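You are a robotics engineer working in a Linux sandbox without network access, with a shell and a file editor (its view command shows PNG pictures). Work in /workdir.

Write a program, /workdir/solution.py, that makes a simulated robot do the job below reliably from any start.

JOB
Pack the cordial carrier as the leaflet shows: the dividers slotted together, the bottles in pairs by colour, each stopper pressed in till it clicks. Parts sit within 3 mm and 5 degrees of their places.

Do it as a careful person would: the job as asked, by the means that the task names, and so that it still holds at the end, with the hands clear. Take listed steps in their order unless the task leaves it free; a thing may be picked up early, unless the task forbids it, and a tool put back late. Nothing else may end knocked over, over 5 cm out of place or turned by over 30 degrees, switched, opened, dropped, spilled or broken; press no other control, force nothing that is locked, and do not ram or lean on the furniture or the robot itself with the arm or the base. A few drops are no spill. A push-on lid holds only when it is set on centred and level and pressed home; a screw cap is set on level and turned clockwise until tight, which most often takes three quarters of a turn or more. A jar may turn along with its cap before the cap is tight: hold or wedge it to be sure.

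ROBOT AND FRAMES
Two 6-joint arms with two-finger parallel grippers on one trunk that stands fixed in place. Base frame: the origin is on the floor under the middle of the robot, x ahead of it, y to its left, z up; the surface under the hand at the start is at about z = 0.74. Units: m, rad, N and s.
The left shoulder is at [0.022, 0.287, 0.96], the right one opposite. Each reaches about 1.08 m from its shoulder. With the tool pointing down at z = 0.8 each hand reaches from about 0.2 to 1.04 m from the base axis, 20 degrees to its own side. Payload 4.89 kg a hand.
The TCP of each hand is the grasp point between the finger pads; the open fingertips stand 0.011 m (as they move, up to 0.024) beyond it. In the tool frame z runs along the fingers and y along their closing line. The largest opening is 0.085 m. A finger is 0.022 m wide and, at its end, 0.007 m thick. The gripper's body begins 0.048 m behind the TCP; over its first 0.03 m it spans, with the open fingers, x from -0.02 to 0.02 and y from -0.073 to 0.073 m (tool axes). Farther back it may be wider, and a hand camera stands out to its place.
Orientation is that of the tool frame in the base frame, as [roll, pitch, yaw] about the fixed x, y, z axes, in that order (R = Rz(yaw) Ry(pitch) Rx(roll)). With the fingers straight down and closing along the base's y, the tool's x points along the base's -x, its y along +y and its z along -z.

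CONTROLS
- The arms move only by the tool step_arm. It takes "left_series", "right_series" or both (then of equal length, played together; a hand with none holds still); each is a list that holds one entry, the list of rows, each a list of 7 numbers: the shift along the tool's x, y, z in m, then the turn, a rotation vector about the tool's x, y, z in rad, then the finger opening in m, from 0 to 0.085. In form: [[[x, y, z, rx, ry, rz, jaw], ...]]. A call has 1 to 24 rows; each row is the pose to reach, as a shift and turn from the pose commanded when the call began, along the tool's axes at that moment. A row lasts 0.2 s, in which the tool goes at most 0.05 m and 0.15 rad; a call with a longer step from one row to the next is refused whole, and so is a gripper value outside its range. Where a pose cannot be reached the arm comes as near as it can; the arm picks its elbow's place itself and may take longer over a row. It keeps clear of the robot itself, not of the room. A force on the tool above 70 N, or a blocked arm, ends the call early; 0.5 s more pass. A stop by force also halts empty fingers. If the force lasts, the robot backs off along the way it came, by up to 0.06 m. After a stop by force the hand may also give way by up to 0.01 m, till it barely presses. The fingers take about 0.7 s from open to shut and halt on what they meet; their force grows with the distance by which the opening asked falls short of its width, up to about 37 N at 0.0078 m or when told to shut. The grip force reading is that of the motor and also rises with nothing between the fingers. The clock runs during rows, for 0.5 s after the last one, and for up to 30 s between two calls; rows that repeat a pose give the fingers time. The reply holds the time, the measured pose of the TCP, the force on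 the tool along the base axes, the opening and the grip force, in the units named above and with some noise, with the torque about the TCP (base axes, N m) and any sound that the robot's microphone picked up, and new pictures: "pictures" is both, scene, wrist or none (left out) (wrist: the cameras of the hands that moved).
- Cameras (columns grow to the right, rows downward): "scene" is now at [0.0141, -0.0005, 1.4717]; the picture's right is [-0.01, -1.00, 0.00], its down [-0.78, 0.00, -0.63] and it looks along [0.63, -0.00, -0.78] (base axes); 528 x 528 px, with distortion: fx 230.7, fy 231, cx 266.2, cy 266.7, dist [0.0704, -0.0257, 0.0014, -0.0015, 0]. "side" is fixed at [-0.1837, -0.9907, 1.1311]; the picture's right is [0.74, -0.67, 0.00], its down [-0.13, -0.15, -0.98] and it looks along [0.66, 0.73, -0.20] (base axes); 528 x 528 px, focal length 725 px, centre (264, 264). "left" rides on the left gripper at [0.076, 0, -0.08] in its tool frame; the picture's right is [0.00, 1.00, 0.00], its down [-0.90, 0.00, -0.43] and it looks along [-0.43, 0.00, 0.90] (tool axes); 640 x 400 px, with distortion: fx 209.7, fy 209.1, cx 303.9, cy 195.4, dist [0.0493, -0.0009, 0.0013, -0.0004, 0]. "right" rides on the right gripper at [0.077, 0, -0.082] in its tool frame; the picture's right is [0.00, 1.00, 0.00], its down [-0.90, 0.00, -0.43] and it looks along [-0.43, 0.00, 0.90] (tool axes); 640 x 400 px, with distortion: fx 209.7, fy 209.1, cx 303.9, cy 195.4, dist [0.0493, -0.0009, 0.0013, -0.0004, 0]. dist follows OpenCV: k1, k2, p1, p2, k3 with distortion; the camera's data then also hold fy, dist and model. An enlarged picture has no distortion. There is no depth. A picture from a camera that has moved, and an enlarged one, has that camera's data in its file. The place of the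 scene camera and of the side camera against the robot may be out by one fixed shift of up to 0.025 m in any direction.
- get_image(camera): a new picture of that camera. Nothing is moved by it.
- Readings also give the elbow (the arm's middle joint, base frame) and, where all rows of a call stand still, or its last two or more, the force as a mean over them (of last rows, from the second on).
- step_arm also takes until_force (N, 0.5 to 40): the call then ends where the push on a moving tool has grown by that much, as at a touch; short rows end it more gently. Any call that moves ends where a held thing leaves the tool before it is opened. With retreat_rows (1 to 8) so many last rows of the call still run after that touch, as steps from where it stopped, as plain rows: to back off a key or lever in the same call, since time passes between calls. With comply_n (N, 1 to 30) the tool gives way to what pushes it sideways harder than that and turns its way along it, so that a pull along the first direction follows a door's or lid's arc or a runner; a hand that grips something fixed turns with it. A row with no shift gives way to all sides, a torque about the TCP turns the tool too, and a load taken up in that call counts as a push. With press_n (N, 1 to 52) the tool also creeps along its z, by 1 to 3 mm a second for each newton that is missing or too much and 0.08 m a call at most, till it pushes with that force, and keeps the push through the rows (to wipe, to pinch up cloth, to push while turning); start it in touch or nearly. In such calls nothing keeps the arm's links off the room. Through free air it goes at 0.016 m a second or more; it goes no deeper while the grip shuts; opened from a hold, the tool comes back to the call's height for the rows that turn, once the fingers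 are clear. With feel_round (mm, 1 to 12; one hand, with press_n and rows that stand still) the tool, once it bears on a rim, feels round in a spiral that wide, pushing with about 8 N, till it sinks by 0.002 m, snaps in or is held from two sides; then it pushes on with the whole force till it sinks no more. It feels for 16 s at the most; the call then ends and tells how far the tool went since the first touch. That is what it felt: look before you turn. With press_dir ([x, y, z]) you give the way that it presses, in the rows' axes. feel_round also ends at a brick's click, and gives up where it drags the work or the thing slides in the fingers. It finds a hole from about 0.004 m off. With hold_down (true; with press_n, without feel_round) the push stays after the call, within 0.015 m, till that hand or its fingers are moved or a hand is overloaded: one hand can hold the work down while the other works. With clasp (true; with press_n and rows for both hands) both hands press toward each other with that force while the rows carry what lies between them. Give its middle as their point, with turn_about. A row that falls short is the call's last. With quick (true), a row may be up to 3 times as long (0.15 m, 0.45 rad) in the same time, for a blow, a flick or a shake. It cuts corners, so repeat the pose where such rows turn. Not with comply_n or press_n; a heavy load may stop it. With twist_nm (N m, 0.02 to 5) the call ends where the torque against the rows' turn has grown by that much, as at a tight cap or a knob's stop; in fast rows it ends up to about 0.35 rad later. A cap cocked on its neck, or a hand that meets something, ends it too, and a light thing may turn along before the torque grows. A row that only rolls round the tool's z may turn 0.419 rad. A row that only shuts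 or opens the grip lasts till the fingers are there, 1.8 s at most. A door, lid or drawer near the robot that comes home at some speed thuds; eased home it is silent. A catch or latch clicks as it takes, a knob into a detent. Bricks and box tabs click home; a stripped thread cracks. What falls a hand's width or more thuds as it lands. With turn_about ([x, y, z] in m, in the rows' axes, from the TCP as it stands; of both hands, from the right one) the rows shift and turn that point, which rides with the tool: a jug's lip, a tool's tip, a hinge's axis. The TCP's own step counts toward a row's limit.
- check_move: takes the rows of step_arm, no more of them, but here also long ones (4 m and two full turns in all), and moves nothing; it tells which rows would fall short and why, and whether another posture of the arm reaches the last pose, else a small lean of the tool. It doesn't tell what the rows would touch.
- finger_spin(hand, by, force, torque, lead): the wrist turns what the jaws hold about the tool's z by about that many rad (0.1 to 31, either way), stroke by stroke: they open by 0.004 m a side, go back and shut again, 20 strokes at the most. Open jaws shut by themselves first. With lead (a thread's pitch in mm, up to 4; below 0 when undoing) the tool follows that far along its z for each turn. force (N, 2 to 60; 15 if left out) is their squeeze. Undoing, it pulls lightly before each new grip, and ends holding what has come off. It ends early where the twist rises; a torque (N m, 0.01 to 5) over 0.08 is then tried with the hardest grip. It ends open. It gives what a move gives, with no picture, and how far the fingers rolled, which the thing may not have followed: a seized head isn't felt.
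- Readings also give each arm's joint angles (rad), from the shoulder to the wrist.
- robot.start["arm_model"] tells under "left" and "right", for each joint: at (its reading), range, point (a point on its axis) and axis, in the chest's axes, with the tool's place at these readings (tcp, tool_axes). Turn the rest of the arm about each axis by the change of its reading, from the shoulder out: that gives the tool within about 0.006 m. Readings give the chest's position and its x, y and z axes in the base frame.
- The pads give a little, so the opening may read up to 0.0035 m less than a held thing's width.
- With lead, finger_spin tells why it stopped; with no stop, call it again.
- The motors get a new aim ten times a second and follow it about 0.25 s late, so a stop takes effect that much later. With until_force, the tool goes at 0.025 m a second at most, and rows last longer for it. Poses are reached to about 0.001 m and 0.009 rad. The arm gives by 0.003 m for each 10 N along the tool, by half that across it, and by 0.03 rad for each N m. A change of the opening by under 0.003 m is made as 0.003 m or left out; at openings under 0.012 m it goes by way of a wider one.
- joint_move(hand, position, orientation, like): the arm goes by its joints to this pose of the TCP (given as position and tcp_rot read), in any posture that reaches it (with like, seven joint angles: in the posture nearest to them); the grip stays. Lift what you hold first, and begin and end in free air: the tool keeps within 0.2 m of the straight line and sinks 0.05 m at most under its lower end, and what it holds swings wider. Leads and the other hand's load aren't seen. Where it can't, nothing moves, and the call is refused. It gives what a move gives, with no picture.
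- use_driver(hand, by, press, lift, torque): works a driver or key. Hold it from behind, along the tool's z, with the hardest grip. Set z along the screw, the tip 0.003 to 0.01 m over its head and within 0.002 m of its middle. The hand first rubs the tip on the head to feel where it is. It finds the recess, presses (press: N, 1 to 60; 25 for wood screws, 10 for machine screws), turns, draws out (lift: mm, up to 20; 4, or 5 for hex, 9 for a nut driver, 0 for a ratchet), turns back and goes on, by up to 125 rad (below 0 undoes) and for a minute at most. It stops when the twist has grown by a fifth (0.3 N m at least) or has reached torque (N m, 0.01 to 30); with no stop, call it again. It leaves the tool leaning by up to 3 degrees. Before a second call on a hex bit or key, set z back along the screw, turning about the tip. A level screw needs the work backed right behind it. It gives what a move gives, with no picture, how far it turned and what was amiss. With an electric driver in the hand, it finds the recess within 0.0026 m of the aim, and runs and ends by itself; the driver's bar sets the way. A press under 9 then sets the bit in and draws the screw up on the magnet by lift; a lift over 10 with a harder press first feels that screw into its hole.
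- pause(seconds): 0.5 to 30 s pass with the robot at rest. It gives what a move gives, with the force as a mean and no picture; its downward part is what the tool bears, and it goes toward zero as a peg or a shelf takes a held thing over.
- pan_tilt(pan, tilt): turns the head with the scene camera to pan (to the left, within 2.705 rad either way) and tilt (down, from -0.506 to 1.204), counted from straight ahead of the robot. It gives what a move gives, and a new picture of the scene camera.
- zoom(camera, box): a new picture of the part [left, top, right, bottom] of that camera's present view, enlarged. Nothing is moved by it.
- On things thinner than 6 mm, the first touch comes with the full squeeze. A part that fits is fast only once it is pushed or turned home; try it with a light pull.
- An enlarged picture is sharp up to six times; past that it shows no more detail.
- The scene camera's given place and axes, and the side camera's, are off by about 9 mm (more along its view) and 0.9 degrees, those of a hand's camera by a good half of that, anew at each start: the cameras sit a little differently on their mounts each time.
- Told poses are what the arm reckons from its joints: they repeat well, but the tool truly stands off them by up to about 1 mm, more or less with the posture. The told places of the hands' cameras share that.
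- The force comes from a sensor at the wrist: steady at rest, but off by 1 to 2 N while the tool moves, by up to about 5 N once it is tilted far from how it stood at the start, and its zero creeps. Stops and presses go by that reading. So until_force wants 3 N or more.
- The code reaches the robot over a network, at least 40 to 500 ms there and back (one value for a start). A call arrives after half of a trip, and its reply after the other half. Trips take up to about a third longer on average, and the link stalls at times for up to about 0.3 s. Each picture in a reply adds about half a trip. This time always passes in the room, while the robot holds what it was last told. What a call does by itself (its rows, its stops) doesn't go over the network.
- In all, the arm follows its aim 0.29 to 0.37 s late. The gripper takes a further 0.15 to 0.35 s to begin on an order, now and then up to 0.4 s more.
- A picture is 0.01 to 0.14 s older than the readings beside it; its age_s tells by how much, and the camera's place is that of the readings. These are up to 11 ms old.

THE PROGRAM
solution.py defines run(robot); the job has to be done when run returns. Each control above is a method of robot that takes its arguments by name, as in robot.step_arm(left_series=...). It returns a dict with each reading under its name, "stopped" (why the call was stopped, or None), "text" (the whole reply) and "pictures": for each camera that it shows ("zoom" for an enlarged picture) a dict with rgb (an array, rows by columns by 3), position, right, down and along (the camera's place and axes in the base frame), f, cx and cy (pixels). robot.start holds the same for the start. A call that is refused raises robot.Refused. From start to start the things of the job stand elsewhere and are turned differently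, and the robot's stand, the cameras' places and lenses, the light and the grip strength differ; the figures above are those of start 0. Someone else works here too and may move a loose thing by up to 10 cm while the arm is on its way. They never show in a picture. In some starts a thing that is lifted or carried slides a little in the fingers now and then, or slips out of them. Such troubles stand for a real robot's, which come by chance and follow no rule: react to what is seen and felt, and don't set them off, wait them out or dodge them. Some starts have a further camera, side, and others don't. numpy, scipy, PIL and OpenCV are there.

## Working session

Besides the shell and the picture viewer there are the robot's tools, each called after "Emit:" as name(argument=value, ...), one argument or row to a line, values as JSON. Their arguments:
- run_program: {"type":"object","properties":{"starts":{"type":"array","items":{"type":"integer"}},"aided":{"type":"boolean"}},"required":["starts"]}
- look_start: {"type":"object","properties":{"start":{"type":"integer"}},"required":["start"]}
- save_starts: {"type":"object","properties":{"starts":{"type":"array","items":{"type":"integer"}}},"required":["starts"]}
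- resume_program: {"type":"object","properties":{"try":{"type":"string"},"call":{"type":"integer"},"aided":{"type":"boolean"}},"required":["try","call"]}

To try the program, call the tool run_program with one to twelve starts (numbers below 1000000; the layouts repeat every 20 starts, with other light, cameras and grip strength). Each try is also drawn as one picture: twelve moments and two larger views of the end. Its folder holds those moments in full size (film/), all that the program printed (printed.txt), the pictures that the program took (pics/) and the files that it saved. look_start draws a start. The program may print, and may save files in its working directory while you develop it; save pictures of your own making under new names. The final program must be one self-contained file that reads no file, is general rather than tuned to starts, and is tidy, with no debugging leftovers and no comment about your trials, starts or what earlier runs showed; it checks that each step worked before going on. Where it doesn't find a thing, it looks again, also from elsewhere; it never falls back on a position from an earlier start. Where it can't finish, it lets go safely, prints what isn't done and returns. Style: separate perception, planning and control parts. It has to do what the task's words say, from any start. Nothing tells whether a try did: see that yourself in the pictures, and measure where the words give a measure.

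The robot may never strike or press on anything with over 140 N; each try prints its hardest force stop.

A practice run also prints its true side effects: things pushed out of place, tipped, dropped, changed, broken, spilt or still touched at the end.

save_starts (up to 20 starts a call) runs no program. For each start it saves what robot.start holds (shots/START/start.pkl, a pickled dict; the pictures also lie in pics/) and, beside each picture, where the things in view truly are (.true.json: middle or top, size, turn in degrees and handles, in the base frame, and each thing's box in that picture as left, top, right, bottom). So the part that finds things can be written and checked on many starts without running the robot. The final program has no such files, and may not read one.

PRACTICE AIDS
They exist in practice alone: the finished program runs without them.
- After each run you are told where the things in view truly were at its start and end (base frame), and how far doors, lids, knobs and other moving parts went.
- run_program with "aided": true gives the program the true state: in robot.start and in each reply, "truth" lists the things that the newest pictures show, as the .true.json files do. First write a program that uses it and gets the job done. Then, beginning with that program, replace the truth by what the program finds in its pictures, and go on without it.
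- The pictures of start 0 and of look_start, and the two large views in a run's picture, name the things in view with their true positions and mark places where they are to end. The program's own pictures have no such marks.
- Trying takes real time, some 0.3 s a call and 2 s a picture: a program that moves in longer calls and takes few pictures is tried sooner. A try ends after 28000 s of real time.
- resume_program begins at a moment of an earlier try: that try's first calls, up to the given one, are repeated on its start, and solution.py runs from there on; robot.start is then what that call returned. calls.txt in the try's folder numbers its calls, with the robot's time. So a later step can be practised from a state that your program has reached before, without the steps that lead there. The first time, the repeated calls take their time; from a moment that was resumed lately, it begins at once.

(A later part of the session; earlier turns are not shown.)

View /workdir/pics/a.png

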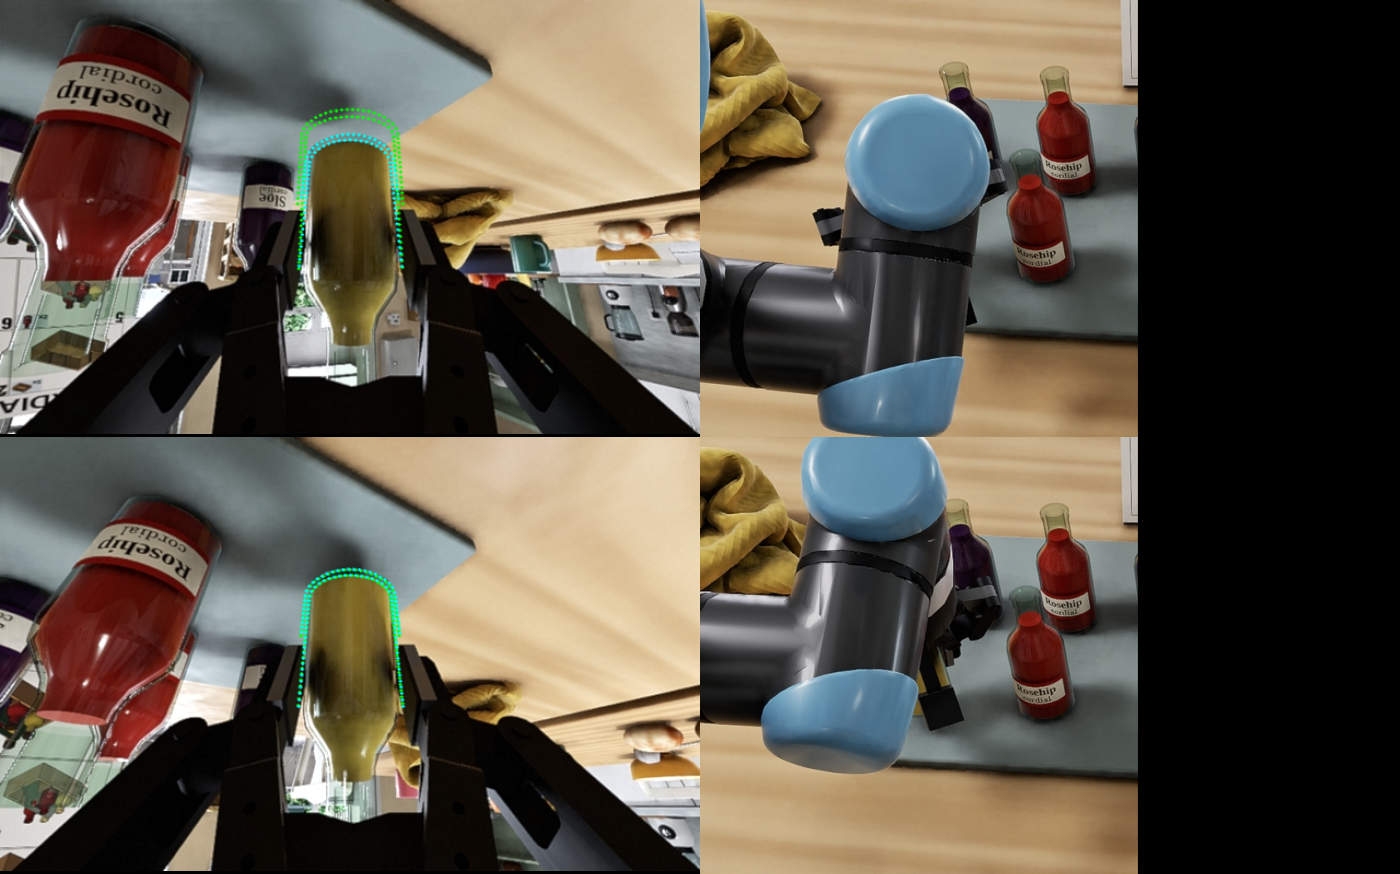

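```bash
cd /workdir && wc -l src/* && cat src/a_geometry* src/b_models*
```

```text
  143 src/a_geometry.py
  245 src/b_models.py
  448 src/c_perception.py
  368 src/d_planning.py
  170 src/e_control.py
  398 src/f_job.py
 1772 total
"""Packs the cordial carrier as its leaflet shows.

Two short dividers and the handle are slotted in, then the bottles in pairs by
colour, then each stopper is pressed in till it clicks.

The file has these parts: geometry, models of the things, perception, planning,
control, and the job that ties them together. Poses are 4x4 matrices in the base
frame, in metres; the sizes of things are written in millimetres.
"""
import itertools
from collections import Counter
from dataclasses import dataclass, field, replace

import cv2
import numpy as np
from scipy.ndimage import maximum_filter, maximum_filter1d
from scipy.spatial import ConvexHull
from scipy.spatial.transform import Rotation

MM = 1e-3
DEG = np.pi / 180


# ------------------------------------------------------------------ geometry

def frame(position=(0, 0, 0), yaw=0.0, pitch=0.0, roll=0.0):
    """The pose with this position and the turn Rz(yaw) Ry(pitch) Rx(roll); takes arrays too."""
    position = np.asarray(position, float)
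    pose = np.zeros(np.broadcast(position[..., 0], yaw, pitch, roll).shape + (4, 4))
    cy, sy, cp, sp, cr, sr = (f(a) for a in (yaw, pitch, roll) for f in (np.cos, np.sin))
    rows = ((cy * cp, cy * sp * sr - sy * cr, cy * sp * cr + sy * sr),
            (sy * cp, sy * sp * sr + cy * cr, sy * sp * cr - cy * sr),
            (-sp, cp * sr, cp * cr))
    for i, j in itertools.product(range(3), repeat=2):
        pose[..., i, j] = rows[i][j]
    pose[..., :3, 3] = position
    pose[..., 3, 3] = 1
    return pose


def angles(pose):
    """Yaw, pitch and roll of a pose, as frame() takes them."""
    return np.stack([np.arctan2(pose[..., 1, 0], pose[..., 0, 0]),
                     np.arcsin(np.clip(-pose[..., 2, 0], -1, 1)),
                     np.arctan2(pose[..., 2, 1], pose[..., 2, 2])], -1)


def twist(shift, turn):
    """The pose with this shift and this rotation vector."""
    pose = frame(shift)
    pose[:3, :3] = Rotation.from_rotvec(turn).as_matrix()
    return pose


def shifted(pose, by):
    moved = pose.copy()
    moved[..., :3, 3] += by
    return moved


def raised(pose, by):
    return shifted(pose, (0, 0, by))


def inverse(pose):
    return np.linalg.inv(pose)


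def transform(pose, points):
    """Points given in the frame of a pose, or of each of many, in the outer frame."""
    points = np.asarray(points, float)
    origin = pose[..., :3, 3] if points.ndim == 1 else pose[..., None, :3, 3]
    return points @ np.swapaxes(pose[..., :3, :3], -1, -2) + origin


def length(vectors):
    return np.linalg.norm(vectors, axis=-1)


def unit(vectors):
    return vectors / np.maximum(length(vectors)[..., None], 1e-12)


def wrap(angle):
    return (angle + np.pi) % (2 * np.pi) - np.pi


def tilt(pose):
    """The angle between a pose's z axis and the vertical."""
    return np.arccos(np.clip(pose[..., 2, 2], -1, 1))


def levelled(pose):
    """The pose turned about its own z till its y axis is level."""
    return frame(pose[:3, 3], np.arctan2(pose[1, 2], pose[0, 2]), tilt(pose))


def grid(*axes):
    """Every combination of the given values, one to a row."""
    return np.array(list(itertools.product(*axes)), float)


COMPASS = unit(np.delete(grid(*[(-1, 0, 1)] * 3), 13, 0))


class Solid:
    """A convex body, given by its corners in millimetres."""

    def __init__(self, corners):
        self.corners = np.asarray(corners, float) * MM
        bevels = np.c_[COMPASS, -(self.corners @ COMPASS.T).max(0)]
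        self.planes = np.unique(np.r_[ConvexHull(self.corners).equations, bevels].round(6), axis=0)
        self.middle = (self.corners.min(0) + self.corners.max(0)) / 2
        self.radius = length(self.corners - self.middle).max()

    def distance(self, points):
        """How far points are outside the body at least; below zero inside it."""
        return (points @ self.planes[:, :3].T + self.planes[:, 3]).max(-1)

    def blocks(self, eye, points):
        """Whether the body stands between the eye and each of the points."""
        start = self.planes[:, :3] @ eye + self.planes[:, 3]
        slope = (points - eye) @ self.planes[:, :3].T
        cross = -start / np.where(slope == 0, 1e-12, slope)
        enter = np.where(slope < 0, cross, 0).max(-1)
        leave = np.where(slope >= 0, cross, 1).min(-1)
        return (np.minimum(leave, 1) - enter) * length(points - eye) > 0.3 * MM


def box(xs, ys, zs):
    return Solid(grid(xs, ys, zs))


def plate(*profile):
    """A 6 mm board in the x-z plane, symmetric about z; the profile lists (half width, height)."""
    return Solid([(side * x, y, z) for x, z in profile for side in (-1, 1) for y in (-3, 3)])


def lathe(*profile, sides=32):
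    """A body of revolution about z; the profile lists (radius, height)."""
    around = np.arange(sides) * 2 * np.pi / sides
    return Solid([(r * np.cos(a), r * np.sin(a), z) for r, z in profile for a in around])


# -------------------------------------------------------------------- models

def band(value, low, high, soft):
    """One between low and high, fading to zero outside them."""
    return np.clip(np.minimum(value - low, high - value) / (2 * soft) + 0.5, 0, 1)


@dataclass(frozen=True)
class Colour:
    """A range of hue (degrees) and chroma, in a picture balanced so that the mat is grey."""
    hue: tuple
    chroma: tuple

    def __call__(self, rgb):
        total = rgb.sum(-1) + 30
        warm = (rgb[..., 0] - rgb[..., 1]) / total
        sallow = (rgb[..., 1] - rgb[..., 2]) / total
        return (band(np.arctan2(sallow, warm) / DEG, *self.hue, 3)
                * band(np.hypot(warm, sallow), *self.chroma, 0.015))


ANY = Colour((-360, 360), (-1, 9))
GREY = Colour((-360, 360), (-1, 0.06))
WOOD = Colour((12, 54), (0.07, 0.36))
TAN = Colour((28, 56), (0.07, 0.36))
BROWN = Colour((-14, 28), (0.05, 0.3))
GREEN = Colour((102, 175), (0.06, 1))
YELLOW = Colour((53, 98), (0.09, 1))
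RED = Colour((-10, 17), (0.28, 1))
PURPLE = Colour((-85, -12), (0.06, 1))
VIVID = Colour((43, 200), (0.16, 1))


def dark(rgb):
    return band(rgb.mean(-1), -255, 80, 20)


@dataclass(eq=False)
class Kind:
    """A sort of thing. Its frame has the origin at the foot and z up when the thing is packed."""
    name: str
    looks: tuple            # (solid, colour) pairs whose outlines show in a picture
    bulk: tuple             # solids that take up room
    rests: tuple = (0,)     # tilts in degrees at which it comes to rest
    round: bool = False
    glass: tuple = ()       # solids that show by their outlines alone
    faces: tuple = ()       # flat faces whose rims show within its outline
    clear: float = 0.3      # score from which it counts as seen
    play: tuple = (0, 0)    # how far it may miss its seat along its x and y and still go in

    def __post_init__(self):
        self.corners = np.vstack([solid.corners for solid in self.bulk])
        self.middle = self.looks[0][0].middle
        self.radius = length(self.corners - self.middle).max()
        self.height = self.corners[:, 2].max()


def bottle(name, colour):
    cordial = (lathe((21, 3.5), (21, 65.8), (19.7, 72.3), (10.7, 84.8)), lathe((8.8, 93.5), (8.8, 94.5)))
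    glass = (lathe((21, 0), (23, 2.5), (23, 66.3), (21.7, 72.8), (12.5, 85.8)), lathe((12, 113.2), (12, 118)))
    bulk = (lathe((23, 0), (23, 72), (12, 88), sides=12), lathe((12, 88), (12, 118), sides=12))
    return Kind(name, tuple((solid, colour) for solid in cordial), bulk, (0, 90), True, glass,
                clear=0.2, play=(1.5 * MM, 1.5 * MM))


TABLE_HEIGHT = 0.74
MAT_THICKNESS = 11 * MM
MAT_SLAB = box((-150, 150), (-400, 400), (-11, 0))
RACK = box((-125, 25), (-370, -280), (0, 18))
STANDS = (box((-85, -15), (-164, -146), (0, 15)), box((-85, -15), (-224, -206), (0, 15)),
          box((76, 94), (-305, -165), (0, 20)))
TABLE = box((-900, 900), (-1200, 1200), (-200, -11))
LEAFLET = Solid([(x, y, z) for y in (-280, 220) for x, z in ((180, -11), (260, 330), (450, 330), (450, -11))])
MAT = Kind("mat", ((MAT_SLAB, GREY),), (MAT_SLAB, RACK, *STANDS))

CARRIER = Kind("carrier", ((box((-61.75, 61.75), (-89.75, 89.75), (0, 70)), WOOD),),
               (box((-62, -53), (-90, 90), (0, 70)), box((53, 62), (-90, 90), (0, 70)),
                box((-62, 62), (-90, -81), (0, 70)), box((-62, 62), (81, 90), (0, 70)),
                box((-62, 62), (-90, 90), (0, 8))))

SHORT_BOARD = plate((53, 0), (56, 10), (56, 62))
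SHORT = Kind("short divider", ((SHORT_BOARD, WOOD),), (SHORT_BOARD,), clear=0.4, play=(3 * MM, 1.2 * MM))

HANDLE_BOARDS = (plate((81, 0), (84, 10), (84, 62), (58, 92)), plate((58, 92), (53, 126), (44, 134)))
HANDLE = Kind("handle divider", tuple((board, GREEN) for board in HANDLE_BOARDS), HANDLE_BOARDS,
              clear=0.2, play=(3 * MM, 1.2 * MM))

ELDERFLOWER = bottle("yellow bottle", YELLOW)
ROSEHIP = bottle("red bottle", RED)
SLOE = bottle("purple bottle", PURPLE)
BOTTLES = (ELDERFLOWER, ROSEHIP, SLOE)

STOPPER = Kind("stopper",
               ((lathe((12.4, 14.1), (12.4, 26), (10.8, 27.5)), BROWN),
                (lathe((5.9, 0), (7.1, 1.9), (7.1, 14.1)), TAN)),
               (lathe((12.5, 13.5), (12.5, 27.5), sides=16), lathe((7.2, 0), (7.2, 13.5), sides=16)),
               (0, 67, 90, 180), True, faces=(lathe((10.8, 27.4), (10.8, 27.6)),), play=(1.2 * MM, 1.2 * MM))


@dataclass(eq=False)
class Thing:
    kind: Kind
    pose: np.ndarray
    score: float = 1.0      # how well the pictures bear it out, from 0 to 1

    @property
    def middle(self):
        return transform(self.pose, self.kind.middle)

    @property
    def solids(self):
        return [(solid, self.pose) for solid in self.kind.bulk]

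    def at_height(self, height):
        return replace(self, pose=raised(self.pose, height - self.pose[2, 3]))


@dataclass(eq=False)
class Seat:
    """A place in the carrier that the leaflet gives to a thing."""
    name: str
    kind: Kind
    pose: np.ndarray                # in the carrier's frame, or in that of the thing under it
    depth: float                    # how far the thing is guided on its way down
    standoff: tuple = (0, 0, 0)     # shift that keeps it clear of its neighbours till then
    under: "Seat" = None


def leaflet():
    """The steps of the leaflet in their order, each a list of seats."""
    def at(*position):
        return np.array(position) * MM

    steps = [[Seat(f"{side} short divider", SHORT, frame(at(0, y, 8)), 62 * MM)
              for side, y in (("left", 28), ("right", -28))],
             [Seat("handle divider", HANDLE, frame(at(0, 0, 8), yaw=90 * DEG), 62 * MM)]]
    for kind, y in zip(BOTTLES, (56, 0, -56)):
        steps.append([Seat(f"{row} {kind.name}", kind, frame(at(x, y, 8)), 62 * MM, at(x / 4, 0, 0))
                      for row, x in (("far", 28), ("near", -28))])
    steps.append([Seat(f"stopper of the {seat.name}", STOPPER, frame(at(0, 0, 104.5)), 13.5 * MM, under=seat)
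                  for row in zip(*steps[2:]) for seat in row])
    return steps


class World:
    """What is known of the things on the table."""

    def __init__(self):
        self.mat = self.carrier = None
        self.steps = leaflet()
        self.seats = [seat for step in self.steps for seat in step]
        self.loose = []         # things that have still to be packed
        self.packed = {}        # for each filled seat, its thing's pose in the carrier's frame
        self.clutter = {}       # for each side, solids round other things on the table

    def place_of(self, seat):
        """The pose that a seat's thing is to have."""
        return self.carrier.pose @ (self.packed[seat.under] if seat.under else np.eye(4)) @ seat.pose

    def thing_in(self, seat):
        return Thing(seat.kind, self.carrier.pose @ self.packed[seat])

    def missing(self):
        """How many things of each kind are neither packed nor known to lie anywhere."""
        wanted = Counter(seat.kind for seat in self.seats if seat not in self.packed)
        return wanted - Counter(thing.kind for thing in self.loose)

    def forget(self, side):
        self.loose = [thing for thing in self.loose if self.side_of(thing) != side]

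    def side_of(self, thing):
        return "left" if transform(inverse(self.mat.pose), thing.middle)[1] > 0 else "right"

    def things(self, without=None):
        return [self.carrier, *(self.thing_in(seat) for seat in self.packed if seat is not without),
                *(thing for thing in self.loose if thing is not without)]

    def solids(self, without=None):
        """Everything that the hand has to keep clear of."""
        if self.carrier is None:
            return []
        return [*self.mat.solids, (TABLE, self.mat.pose), (LEAFLET, self.mat.pose),
                *((solid, np.eye(4)) for solids in self.clutter.values() for solid in solids),
                *(solid for thing in self.things(without) for solid in thing.solids)]

    def screens(self, thing, without=None):
        """The solids near a thing that may hide part of it."""
        near = [other for other in self.things(without)
                if 1 * MM < length(other.middle - thing.middle) < 0.16 and other is not thing]
        return [(solid, other.pose) for other in near
                for solid in (other.kind.bulk[:1] if other.kind.glass else other.kind.bulk)]

    def levels(self, spot):
        """The heights of the surfaces on which a thing at this spot may rest."""
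        x, y, _ = transform(inverse(self.mat.pose), spot)
        if LEAFLET.distance(np.array([x, y, 0])) < 5 * MM:
            return np.array([])
        beyond = max(abs(x) - MAT_SLAB.corners[-1, 0], abs(y) - MAT_SLAB.corners[-1, 1])
        heights = [0.0] * int(beyond < 12 * MM) + [-MAT_THICKNESS] * int(beyond > -6 * MM)
        heights += [RACK.corners[-1, 2]] * int(RACK.distance(np.array([x, y, 9 * MM])) < 0)
        return self.mat.pose[2, 3] + np.array(heights)

    def bears(self, thing):
        """Whether there is something under a thing for it to rest on."""
        foot = transform(thing.pose, thing.kind.corners)[:, 2].min()
        in_carrier = CARRIER.looks[0][0].distance(transform(inverse(self.carrier.pose), thing.middle)) < 0
        return not in_carrier and any(abs(foot - self.levels(thing.middle)) < 7 * MM)


# The hand's frame is the tool's turned over: z runs from the TCP up to the wrist,
# y along the closing line, and the camera rides on the -x side.
TOOL_FROM_HAND = np.diag([-1.0, 1.0, -1.0, 1.0])
HAND_CAMERA = np.array([-76, 0, 81]) * MM
HAND_BODY = box((-105, 60), (-45, 45), (75, 260))


def fingertip(width):
    """How far the fingertips stand beyond the TCP at an opening."""
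    return np.sqrt(0.0575 ** 2 - (width / 2 - 0.0055) ** 2) - 0.033


def finger_solids(width):
    """The fingers and their links, in the hand's frame and a little oversize."""
    face, tip = width / 2 / MM - 0.5, -fingertip(width) / MM - 1.5
    solids = []
    for side in (-1, 1):
        pad = [(x, side * y, z) for x in (-12.5, 12.5)
               for y, z in ((face, tip), (face + 10, tip), (face + 20, tip + 22),
                            (face + 20, tip + 45), (face, tip + 45))]
        link = [(x, side * y, z) for x in (-20, 20)
                for y, z in ((face + 4, tip + 36), (face + 22, tip + 30), (75, 60), (75, 90), (0, 90), (0, 46))]
        solids += [Solid(pad), Solid(link)]
    return solids


def finger_pads(width):
    """The two pads as a kind of thing in the hand's frame, and the solids that hide their backs."""
    face, tip = width / 2 / MM, -fingertip(width) / MM
    profile = [(4.4 + 7 * np.sin(a), 7 - 7 * np.cos(a)) for a in np.linspace(0, np.pi / 2, 5)] + [(11.4, 37.5)]
    pads = [Solid([(edge * x, side * (face + y), tip + z) for x, z in profile for edge in (-1, 1) for y in (0.1, 7.3)])
            for side in (-1, 1)]
    backs = [box((-14, 14), (side * (face + 3), side * (face + 25)), (tip + 8, tip + 50)) for side in (-1, 1)]
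    return Kind("pads", tuple((pad, dark) for pad in pads), tuple(pads)), [*backs, box((-20, 20), (-60, 60), (tip + 35, 60))]
```

```bash
cd /workdir && cat src/c_perception*
```

```text
# ---------------------------------------------------------------- perception

@dataclass
class Camera:
    """What has been learnt about a camera: where it truly sits, and its colour cast."""
    mount: np.ndarray = field(default_factory=lambda: np.eye(4))
    grey: np.ndarray = field(default_factory=lambda: np.array([0.97, 1.03, 1.0], np.float32))
    drift: np.ndarray = field(default_factory=lambda: np.zeros(3))      # of its arm's reckoning
    grain: float = 0.2 * MM                                             # how exactly it can place an edge


class View:
    """One picture, freed of distortion, with the place from which it was taken."""

    def __init__(self, picture, camera, fingers=()):
        self.camera, self.fingers = camera, list(fingers)
        self.focal = picture["f"]
        self.centre = np.array([picture["cx"], picture["cy"]]) - 0.5
        self.rgb = np.ascontiguousarray(picture["rgb"], np.uint8)
        if picture.get("dist") is not None:
            ideal = np.array([[self.focal, 0, self.centre[0]], [0, self.focal, self.centre[1]], [0, 0, 1]])
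            lens = ideal.copy()
            lens[1, 1] = picture.get("fy", self.focal)
            self.rgb = cv2.undistort(self.rgb, lens, np.asarray(picture["dist"], float), None, ideal)
        self.told = told_pose(picture)
        self.blurred = {}

    @property
    def pose(self):
        return shifted(self.told @ self.camera.mount, -self.camera.drift)

    @property
    def eye(self):
        return self.pose[:3, 3]

    def local(self, points):
        pose = self.pose
        return (points - pose[:3, 3]) @ pose[:3, :3]

    def project(self, points):
        local = self.local(points)
        return local[..., :2] / np.maximum(local[..., 2:], 0.01) * self.focal + self.centre

    def pixel(self, point):
        """The size of a pixel at a point."""
        return max(self.local(point)[2], 0.01) / self.focal

    def sees(self, points, solids=()):
        """Whether points lie in the picture with neither the fingers nor the solids before them."""
        pixels = self.project(points)
        seen = ((pixels > 2) & (pixels < np.array(self.rgb.shape[1::-1]) - 3)).all(-1)
        for solid, pose in [*self.fingers, *solids]:
            back = inverse(pose)
            seen &= ~solid.blocks(transform(back, self.eye), transform(back, points))
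        return seen

    def sample(self, pixels, spacing):
        """The balanced colours at a 2-D array of pixels that lie about this many pixels apart."""
        blur = max(1, round(0.6 * spacing))
        if blur not in self.blurred:
            self.blurred[blur] = cv2.GaussianBlur(self.rgb.astype(np.float32), (0, 0), blur)
        colours = cv2.remap(self.blurred[blur], pixels.astype(np.float32), None, cv2.INTER_LINEAR,
                            borderMode=cv2.BORDER_REPLICATE)
        return colours / self.camera.grey


def told_pose(picture):
    """The pose of the camera as a picture's data give it."""
    left, _, right = np.linalg.svd(np.array([picture["right"], picture["down"], picture["along"]]).T)
    pose = frame(picture["position"])
    pose[:3, :3] = left @ right
    return pose


class Chart:
    """A level patch of the room on which views are laid out as if seen from above."""

    def __init__(self, centre, reach, cell):
        self.centre, self.cell = np.asarray(centre, float), cell
        self.half = np.ceil(np.broadcast_to(reach, 2) / cell).astype(int)
        self.shape = tuple(2 * self.half[::-1] + 1)
        x, y = np.meshgrid(*(np.arange(-n, n + 1) * cell for n in self.half))
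        self.points = self.centre + np.dstack([x, y, np.zeros_like(x)])

    def colours(self, view):
        return view.sample(view.project(self.points), self.cell / view.pixel(self.centre))

    def seen(self, view):
        """One where the view shows the patch, zero outside it and behind the fingers."""
        shown = np.zeros(view.rgb.shape[:2], np.float32)
        shown[2:-2, 2:-2] = 1
        for solid, pose in view.fingers:
            outline = cv2.convexHull(view.project(transform(pose, solid.corners)).astype(np.int32))
            cv2.fillConvexPoly(shown, outline, 0)
        return cv2.remap(shown, view.project(self.points).astype(np.float32), None, cv2.INTER_NEAREST)

    def draw(self, view, solids):
        """Numbers each cell by the solid that covers it in the view, from one; zero for none."""
        eye = view.eye
        labels = np.zeros(self.shape, np.uint8)
        depths = [length(transform(pose, solid.middle) - eye) for solid, pose in solids]
        for index in np.argsort(depths)[::-1]:
            solid, pose = solids[index]
            rays = transform(pose, solid.corners) - eye
            cast = eye + rays * (self.centre[2] - eye[2]) / np.minimum(rays[:, 2:], -0.01)
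            cells = ((cast - self.centre)[:, :2] / self.cell + self.half) * 16
            cv2.fillConvexPoly(labels, cv2.convexHull(cells.astype(np.int32)), int(index) + 1, shift=4)
        return labels


def match(kind, poses, views, reach):
    """Slides each pose sideways, by up to reach, to where the colours suit it best.

    Returns things scored by how much of their outline is filled with their
    colour, less how much of that colour lies around it.
    """
    centre = np.mean([transform(pose, kind.middle) for pose in poses], 0)
    cell = np.clip(kind.radius / 30, 1 * MM, 6 * MM)
    slide = int(np.ceil(reach / cell))
    stencil = Chart(centre, 1.6 * kind.radius + 6 * cell, cell)
    chart = Chart(centre, (stencil.half + slide - 0.5) * cell, cell)
    rim = cv2.getStructuringElement(cv2.MORPH_ELLIPSE, (9, 9))
    sums = np.zeros((len(poses), 4, 2 * slide + 1, 2 * slide + 1), np.float32)
    for view in views:
        rgb, seen = chart.colours(view), chart.seen(view)
        evidence = [(colour(rgb) * seen).astype(np.float32) for _, colour in kind.looks]
        for index, pose in enumerate(poses):
            labels = stencil.draw(view, [(solid, pose) for solid, _ in kind.looks])
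            inside = (labels > 0).astype(np.float32)
            around = cv2.dilate(inside, rim) - inside
            for number, shows in enumerate(evidence, 1):
                sums[index, 0] += cv2.matchTemplate(shows, (labels == number).astype(np.float32), cv2.TM_CCORR)
            sums[index, 1] += cv2.matchTemplate(0.8 * seen + 0.2, inside, cv2.TM_CCORR)
            sums[index, 2] += cv2.matchTemplate(evidence[0], around, cv2.TM_CCORR)
            sums[index, 3] += cv2.matchTemplate(seen, around, cv2.TM_CCORR)
    scores = sums[:, 0] / (sums[:, 1] + 1) - sums[:, 2] / (sums[:, 3] + 1)
    found = []
    for pose, score in zip(poses, scores):
        row, column = np.unravel_index(score.argmax(), score.shape)
        found.append(Thing(kind, shifted(pose, np.array([column - slide, row - slide, 0]) * cell), score.max()))
    return sorted(found, key=lambda thing: -thing.score)


def outline(view, solid, pose):
    """Points spread along a solid's outline in a view, and the outward direction at each."""
    corners = transform(pose, solid.corners)
    pixels = view.project(corners)
    order = cv2.convexHull(pixels.astype(np.float32), returnPoints=False).ravel()
    after = np.roll(order, -1)
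    sides = pixels[after] - pixels[order]
    ends = np.cumsum(length(sides))
    count = int(np.clip(ends[-1] / 5, 24, 120))
    along = (np.arange(count) + 0.5) / count * ends[-1]
    side = np.searchsorted(ends, along)
    share = 1 - (ends[side] - along) / length(sides[side])
    points = corners[order[side]] + share[:, None] * (corners[after[side]] - corners[order[side]])
    return points, unit(sides[side][:, ::-1] * (1, -1))


@dataclass
class Edges:
    """Outline points of a model, with the edges that a picture shows across each of them."""
    points: np.ndarray      # in the base frame
    normals: np.ndarray     # change of a point's offset as it moves, in the base frame
    by_mount: np.ndarray    # change of its offset as the camera shifts and turns on its mount
    grain: np.ndarray       # how exactly an offset can be read
    offsets: np.ndarray     # how far out each edge lies
    strengths: np.ndarray   # how clear each edge is, with the model's colour inside it
    weights: np.ndarray     # the same, lessened where that colour goes on outside

    def support(self, moved, slack=0.0):
        """The share of the points that lie on an edge once they have moved out by so much."""
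        misses = (self.offsets - np.reshape(moved, (-1, 1))) / np.maximum(1.5 * self.grain, slack)[:, None]
        hits = np.minimum(1.5 * self.strengths, 1) * np.exp(-0.5 * misses ** 2)
        return hits.max(1).sum() / (len(hits) + 5)


def find_edges(view, solid, colour, pose, reach, hiding):
    points, outward = outline(view, solid, pose)
    seen = view.sees(points, hiding)
    if not seen.any():
        return None
    points, outward = points[seen], outward[seen]
    local = view.local(points)
    pixel = local[:, 2] / view.focal
    step = max(1.0, reach / np.median(pixel) / 14)
    across = np.arange(-18, 19) * step
    rays = view.project(points)[:, None] + across[:, None] * outward[:, None]
    beside = 1.5 * step * outward[:, None, ::-1] * (1, -1)
    rgb = sum(view.sample(rays + k * beside, step) for k in (-1, 0, 1)) / 3
    shows = colour(rgb)
    change = length(np.gradient(np.sqrt(rgb + 10), axis=1))
    before, here, behind = change[:, 3:-5], change[:, 4:-4], change[:, 5:-3]
    peaks = here >= maximum_filter1d(change, 5, axis=1)[:, 4:-4]
    exact = np.clip((behind - before) / np.maximum(2 * (2 * here - before - behind), 1e-6), -0.5, 0.5)
    strengths = peaks * here ** 2 / (here ** 2 + 0.2 ** 2) * np.maximum(shows[:, 2:-6], shows[:, :-8])
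    weights = strengths * (1 - 0.8 * np.minimum(shows[:, 6:-2], shows[:, 8:]))
    normals = np.c_[outward, -(outward * local[:, :2]).sum(1) / local[:, 2]]
    return Edges(points, normals @ view.pose[:3, :3].T, -np.c_[normals, np.cross(local, normals)],
                 np.maximum(0.8 * pixel, view.camera.grain), (across[4:-4] + exact * step) * pixel[:, None],
                 strengths, weights)


def gather_edges(kind, pose, views, reach, hiding):
    found = []
    looks = [*kind.looks, *((face, ANY) for face in kind.faces)]
    if kind.glass:
        looks = [(solid, ANY) for solid in (*kind.glass, *(solid for solid, _ in looks))]
    for view, (solid, colour) in itertools.product(views, looks):
        own = [(other, pose) for other, _ in kind.looks if other is not solid]
        found.append(find_edges(view, solid, colour, pose, reach, own + list(hiding)))
    found = [vars(edges).values() for edges in found if edges]
    return Edges(*map(np.concatenate, zip(*found))) if found else None


def freedom(shift, turn):
    """How far a pose may be off: millimetres along, and degrees about, each of three axes."""
    return np.r_[np.broadcast_to(shift, 3) * MM, np.broadcast_to(turn, 3) * DEG]


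FIXED = freedom(0, 0)


def refine(thing, views, free, reach, hiding=(), axes=np.eye(3), mount_free=FIXED):
    """Fits a thing's outline to the edges that lie within reach of it in the views.

    free is the freedom of its pose along the given axes. With mount_free the
    camera that took the views is moved on its mount as well. The score of the
    result is the share of its outline that has an edge on it.
    """
    kind, camera = thing.kind, views[0].camera
    pivot, mount, pose = thing.middle, camera.mount, thing.pose
    scale, state = np.r_[free, mount_free], np.zeros(12)
    for reach in np.geomspace(reach, min(reach, 1.2 * MM), 2 + int(reach > 2.5 * MM) + int(reach > 6 * MM)):
        edges = gather_edges(kind, pose, views, reach, hiding)
        if edges is None:
            return Thing(kind, pose, 0.0)
        levers = np.cross(edges.points - transform(pose, kind.middle), edges.normals)
        slopes = np.c_[edges.normals @ axes, levers @ axes, edges.by_mount] * scale
        step = np.zeros(12)
        for width in np.geomspace(reach / 2, reach / 6, 8):
            width = np.maximum(width, edges.grain)[:, None]
            nearness = np.exp(-0.5 * ((edges.offsets - (slopes @ step)[:, None]) / width) ** 2)
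            share = edges.weights * nearness
            share /= (share.sum(1, keepdims=True) + 0.15) * np.minimum(width, 3 * edges.grain[:, None]) ** 2 * 6
            step = np.linalg.solve(slopes.T @ (slopes * share.sum(1)[:, None]) + np.eye(12),
                                   slopes.T @ (share * edges.offsets).sum(1) - state)
        state += step
        shift, turn, mount_shift, mount_turn = (state * scale).reshape(4, 3)
        pose = twist(pivot + axes @ shift, axes @ turn) @ shifted(thing.pose, -pivot)
        camera.mount = mount @ twist(mount_shift, mount_turn)
    return Thing(kind, pose, edges.support(slopes @ step))


def best_fit(guesses, views, free, hiding=(), axes=np.eye(3)):
    """Refines the likeliest of many guesses, each scored by its odds beforehand, and keeps the best."""
    def promise(guess):
        edges = gather_edges(guess.kind, guess.pose, views, 2 * MM, hiding)
        return edges.support(0.0, 0.7 * MM) * guess.score if edges else 0.0

    fits = [(refine(guess, views, free, 2 * MM, hiding, axes), guess.score)
            for guess in sorted(guesses, key=promise)[-5:]]
    return max(fits, key=lambda fit: fit[0].score * fit[1])[0]


def find_in_hand(thing, hand, views, hiding=()):
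    """Where a held thing is, allowing for its having slid down or turned between the fingers."""
    guesses = []
    for sunk, turned in grid(np.r_[4, 2, 1, 0, -1, -2:-34:-2], (0, *(s * a for a in (2, 5, 8, 12, 16) for s in (-1, 1)))):
        if abs(turned) < 3 or sunk % 4 == 0:
            pose = raised(hand @ frame(pitch=turned * DEG) @ inverse(hand) @ thing.pose, sunk * MM)
            guesses.append(Thing(thing.kind, pose, 1 - 0.003 * abs(sunk) - 0.01 * abs(turned)))
    return best_fit(guesses, views, freedom((0.7, 0.7, 1.5), (0.5, 1.5, 0.7)), hiding, hand[:3, :3])


def steadied(before, after):
    """A board's new pose between the fingers, less what they rule out and what is too small to trust."""
    pinched = frame((0, 0, -15 * MM))
    move = inverse(pinched) @ after @ inverse(before) @ pinched
    (aside, _, along), pitch = move[:3, 3], angles(move)[1]
    trusted = frame((aside * (abs(aside) > 3 * MM), 0, along), pitch=pitch * (abs(pitch) > 1.5 * DEG))
    return pinched @ trusted @ inverse(pinched) @ before


def find_again(thing, views, hiding=()):
    """Where a resting thing is now, if it is still within a few millimetres of where it was."""
    steps = np.arange(-3, 4) * 1.5 * MM
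    guesses = [Thing(thing.kind, shifted(thing.pose, by), 1 - 5 * length(by))
               for by in grid(steps, steps, [0]) if length(by) < 5 * MM]
    lying = abs(np.sin(tilt(thing.pose))) > 0.1
    return best_fit(guesses, views, freedom((2, 2, 0.4), (lying, lying, 2)), hiding)


def patches(colour, views, chart, size, known):
    """How well the views agree, at each place on a chart, on a patch of a colour of about this size."""
    shown, seen = np.zeros(chart.shape), np.full(chart.shape, 0.01)
    for view in views:
        visible = chart.seen(view)
        shown += colour(chart.colours(view)) * visible * (chart.draw(view, known) == 0)
        seen += visible
    inner, outer = (cv2.GaussianBlur(shown / seen, (0, 0), blur / chart.cell) for blur in (size / 4, size))
    return inner - outer


def spots(kind, views, world, centre, reach):
    """Places around a centre, likeliest first, where a thing of this kind may be."""
    size, top = np.clip(kind.radius * 0.7, 0.025, 0.07), world.mat.pose[2, 3] + min(kind.middle[2], 0.04)
    known = [solid for thing in world.things() for solid in thing.solids]
    charts = [Chart((*centre[:2], top - lower * MM), reach, 3 * MM) for lower in (0, 12, 24)]
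    contrast = np.max([patches(kind.looks[0][1], views, chart, size, known) for chart in charts], 0)
    peaks = (contrast == maximum_filter(contrast, 2 * int(size / 2 / charts[0].cell) + 1)) & (contrast > 0.12)
    return charts[0].points[peaks][np.argsort(-contrast[peaks])]


def resting_poses(kind, spot, levels):
    """The ways in which a thing may rest on each level with its middle over a spot."""
    poses = []
    for level, rest in itertools.product(levels, kind.rests):
        if kind.round:
            headings = (0,) if rest % 180 == 0 else range(0, 360, 20 if kind.radius < 0.03 else 10)
        else:
            headings = range(0, 180, 6)
        for heading in headings:
            pose = frame(yaw=heading * DEG, pitch=rest * DEG)
            offset = spot - transform(pose, kind.middle)
            offset[2] = level - transform(pose, kind.corners)[:, 2].min()
            poses.append(shifted(pose, offset))
    return poses


def come_to_rest(thing, views, hiding=()):
    """Fits a thing once more, bolt upright if it is nearly so, else with its y axis level."""
    lean = tilt(thing.pose)
    if 9 * DEG < lean < 171 * DEG:
        return replace(thing, pose=levelled(thing.pose))
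    upright = frame(yaw=angles(thing.pose)[0], pitch=np.pi * (lean > np.pi / 2))
    guess = Thing(thing.kind, shifted(upright, thing.middle - transform(upright, thing.kind.middle)))
    return refine(guess, views, freedom((2, 2, 1.5), (0, 0, 2)), 2 * MM, hiding)


def recognise(kind, spot, levels, views, reach, hiding=()):
    """The thing of this kind near a spot that the views bear out best, scored by colour and outline."""
    views = [view for view in views if view.sees(spot[None])[0]]
    best = Thing(kind, frame(spot), 0.0)
    if not views or not len(levels):
        return best
    guesses = match(kind, resting_poses(kind, spot, levels), views, reach)
    rivals = []
    for guess in guesses:
        same_rest = [rival for rival in rivals if abs(tilt(rival.pose) - tilt(guess.pose)) < DEG]
        twins = [rival for rival in same_rest if guess.pose[:3, 2] @ rival.pose[:3, 2] > np.cos(50 * DEG)
                 and abs(guess.pose[2, 3] - rival.pose[2, 3]) < MM]
        if guess.score > max(0.25, guesses[0].score - 0.3) and len(same_rest) < 4 and not twins:
            rivals.append(guess)
    for guess in rivals:
        thing = refine(guess, views, freedom((5, 5, 2), (4, 4, 10)), 5 * MM, hiding)
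        thing = come_to_rest(thing, views, hiding)
        if not kind.round:
            thing = find_again(thing, views, hiding)
        thing.score *= max(0.0, fill(thing, views))
        best = max(best, thing, key=lambda thing: thing.score)
    return best


def fill(thing, views):
    """How well a thing's colour fills its outline and stops there."""
    return match(thing.kind, [thing.pose], views, 0)[0].score


def search(kind, views, world, centre, reach):
    """Things of a kind that the views suggest around a place, likeliest first."""
    found = []
    for spot in spots(kind, views, world, centre, reach)[:24]:
        levels = world.levels(spot)
        if kind is SHORT:
            levels = levels[levels == world.mat.pose[2, 3]]
        found.append(recognise(kind, spot, levels, views, 0.7 * kind.radius))
    return distinct([thing for thing in found if thing.score > 0.7 * kind.clear and world.bears(thing)], world.things())


def distinct(things, known):
    """The things, likeliest first, without those that would stand inside a likelier or a known one."""
    kept = []
    for thing in sorted(things, key=lambda thing: -thing.score):
        gaps = [solid.distance(transform(inverse(pose), thing.middle))
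                for other in [*known, *kept] for solid, pose in other.solids]
        if thing.score > 0 and min(gaps) > 6 * MM:
            kept.append(thing)
    return kept


def find_clutter(views, world, centre, reach):
    """Low mounds round whatever else shows in bright colours on the table."""
    level = world.mat.pose[2, 3] - MAT_THICKNESS
    chart = Chart((*centre[:2], level + 10 * MM), reach, 4 * MM)
    known = [solid for thing in world.things() for solid in thing.solids]
    votes = np.zeros(chart.shape)
    for view in views:
        rgb = chart.colours(view)
        vivid = (VIVID(rgb) + RED(rgb) + PURPLE(rgb)) * (chart.draw(view, known) == 0)
        votes += (vivid - 0.5) * chart.seen(view)
    count, labels = cv2.connectedComponents(cv2.erode((votes > 0).astype(np.uint8), np.ones((5, 5))))
    mounds = []
    for label in range(1, count):
        points = chart.points[labels == label, :2]
        if len(points) > 150:
            rim = points[ConvexHull(points, qhull_options="QJ").vertices]
            rings = [np.c_[rim + shrink * (points.mean(0) - rim), np.full(len(rim), level + height)]
                     for shrink, height in ((0, 0), (0, 15 * MM), (0.4, 65 * MM))]
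            mounds.append(Solid(np.vstack(rings) / MM))
    return mounds


def find_mat(views):
    """The mat, wherever it lies on the table before the robot."""
    guesses = [frame((0.72, 0, TABLE_HEIGHT + MAT_THICKNESS), yaw) for yaw in np.arange(-30, 31, 5) * DEG]
    rough = match(MAT, guesses, views, 0.3)[0]
    return replace(refine(rough, views, freedom((20, 20, 0), (0, 0, 5)), 15 * MM), score=rough.score)


def find_carrier(views, near, reach):
    """The carrier within reach of a pose, however it is turned by up to 45 degrees."""
    rough = match(CARRIER, near @ frame(yaw=np.arange(-42, 43, 7) * DEG), views, reach)[0]
    return replace(refine(rough, views, freedom((10, 10, 0), (0, 0, 5)), 10 * MM), score=rough.score)


def seat_camera(carrier, views, hand, width, close_up):
    """Fits a hand's camera to its mount: its place by the finger pads, its aim by the carrier."""
    free = freedom((10, 10, 2), (0, 0, 2))
    for reach in (15 * MM, 3 * MM):
        carrier = refine(carrier, views, free, reach, mount_free=freedom(6, 1))
    pads, backs = finger_pads(width)
    for _ in range(4):
        refine(Thing(pads, hand), [close_up], FIXED, 3 * MM, [(back, hand) for back in backs],
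               mount_free=freedom(3, 0))
        carrier = refine(carrier, views, free, 2 * MM, mount_free=freedom(0, 0.5))
    return carrier


def balance(view, mat):
    """Sets the colour cast of a view's camera from the mat."""
    points = transform(mat.pose, grid(np.linspace(-0.13, 0.13, 30), np.linspace(-0.37, 0.37, 60), [0]))
    rgb = view.sample(view.project(points)[None], 1)[0]
    rgb = rgb[(GREY(rgb) > 0.1) & view.sees(points) & (rgb.min(1) > 30) & (rgb.max(1) < 235)]
    if len(rgb) > 100:
        view.camera.grey = view.camera.grey * np.median(rgb / rgb.mean(1, keepdims=True), 0)
```

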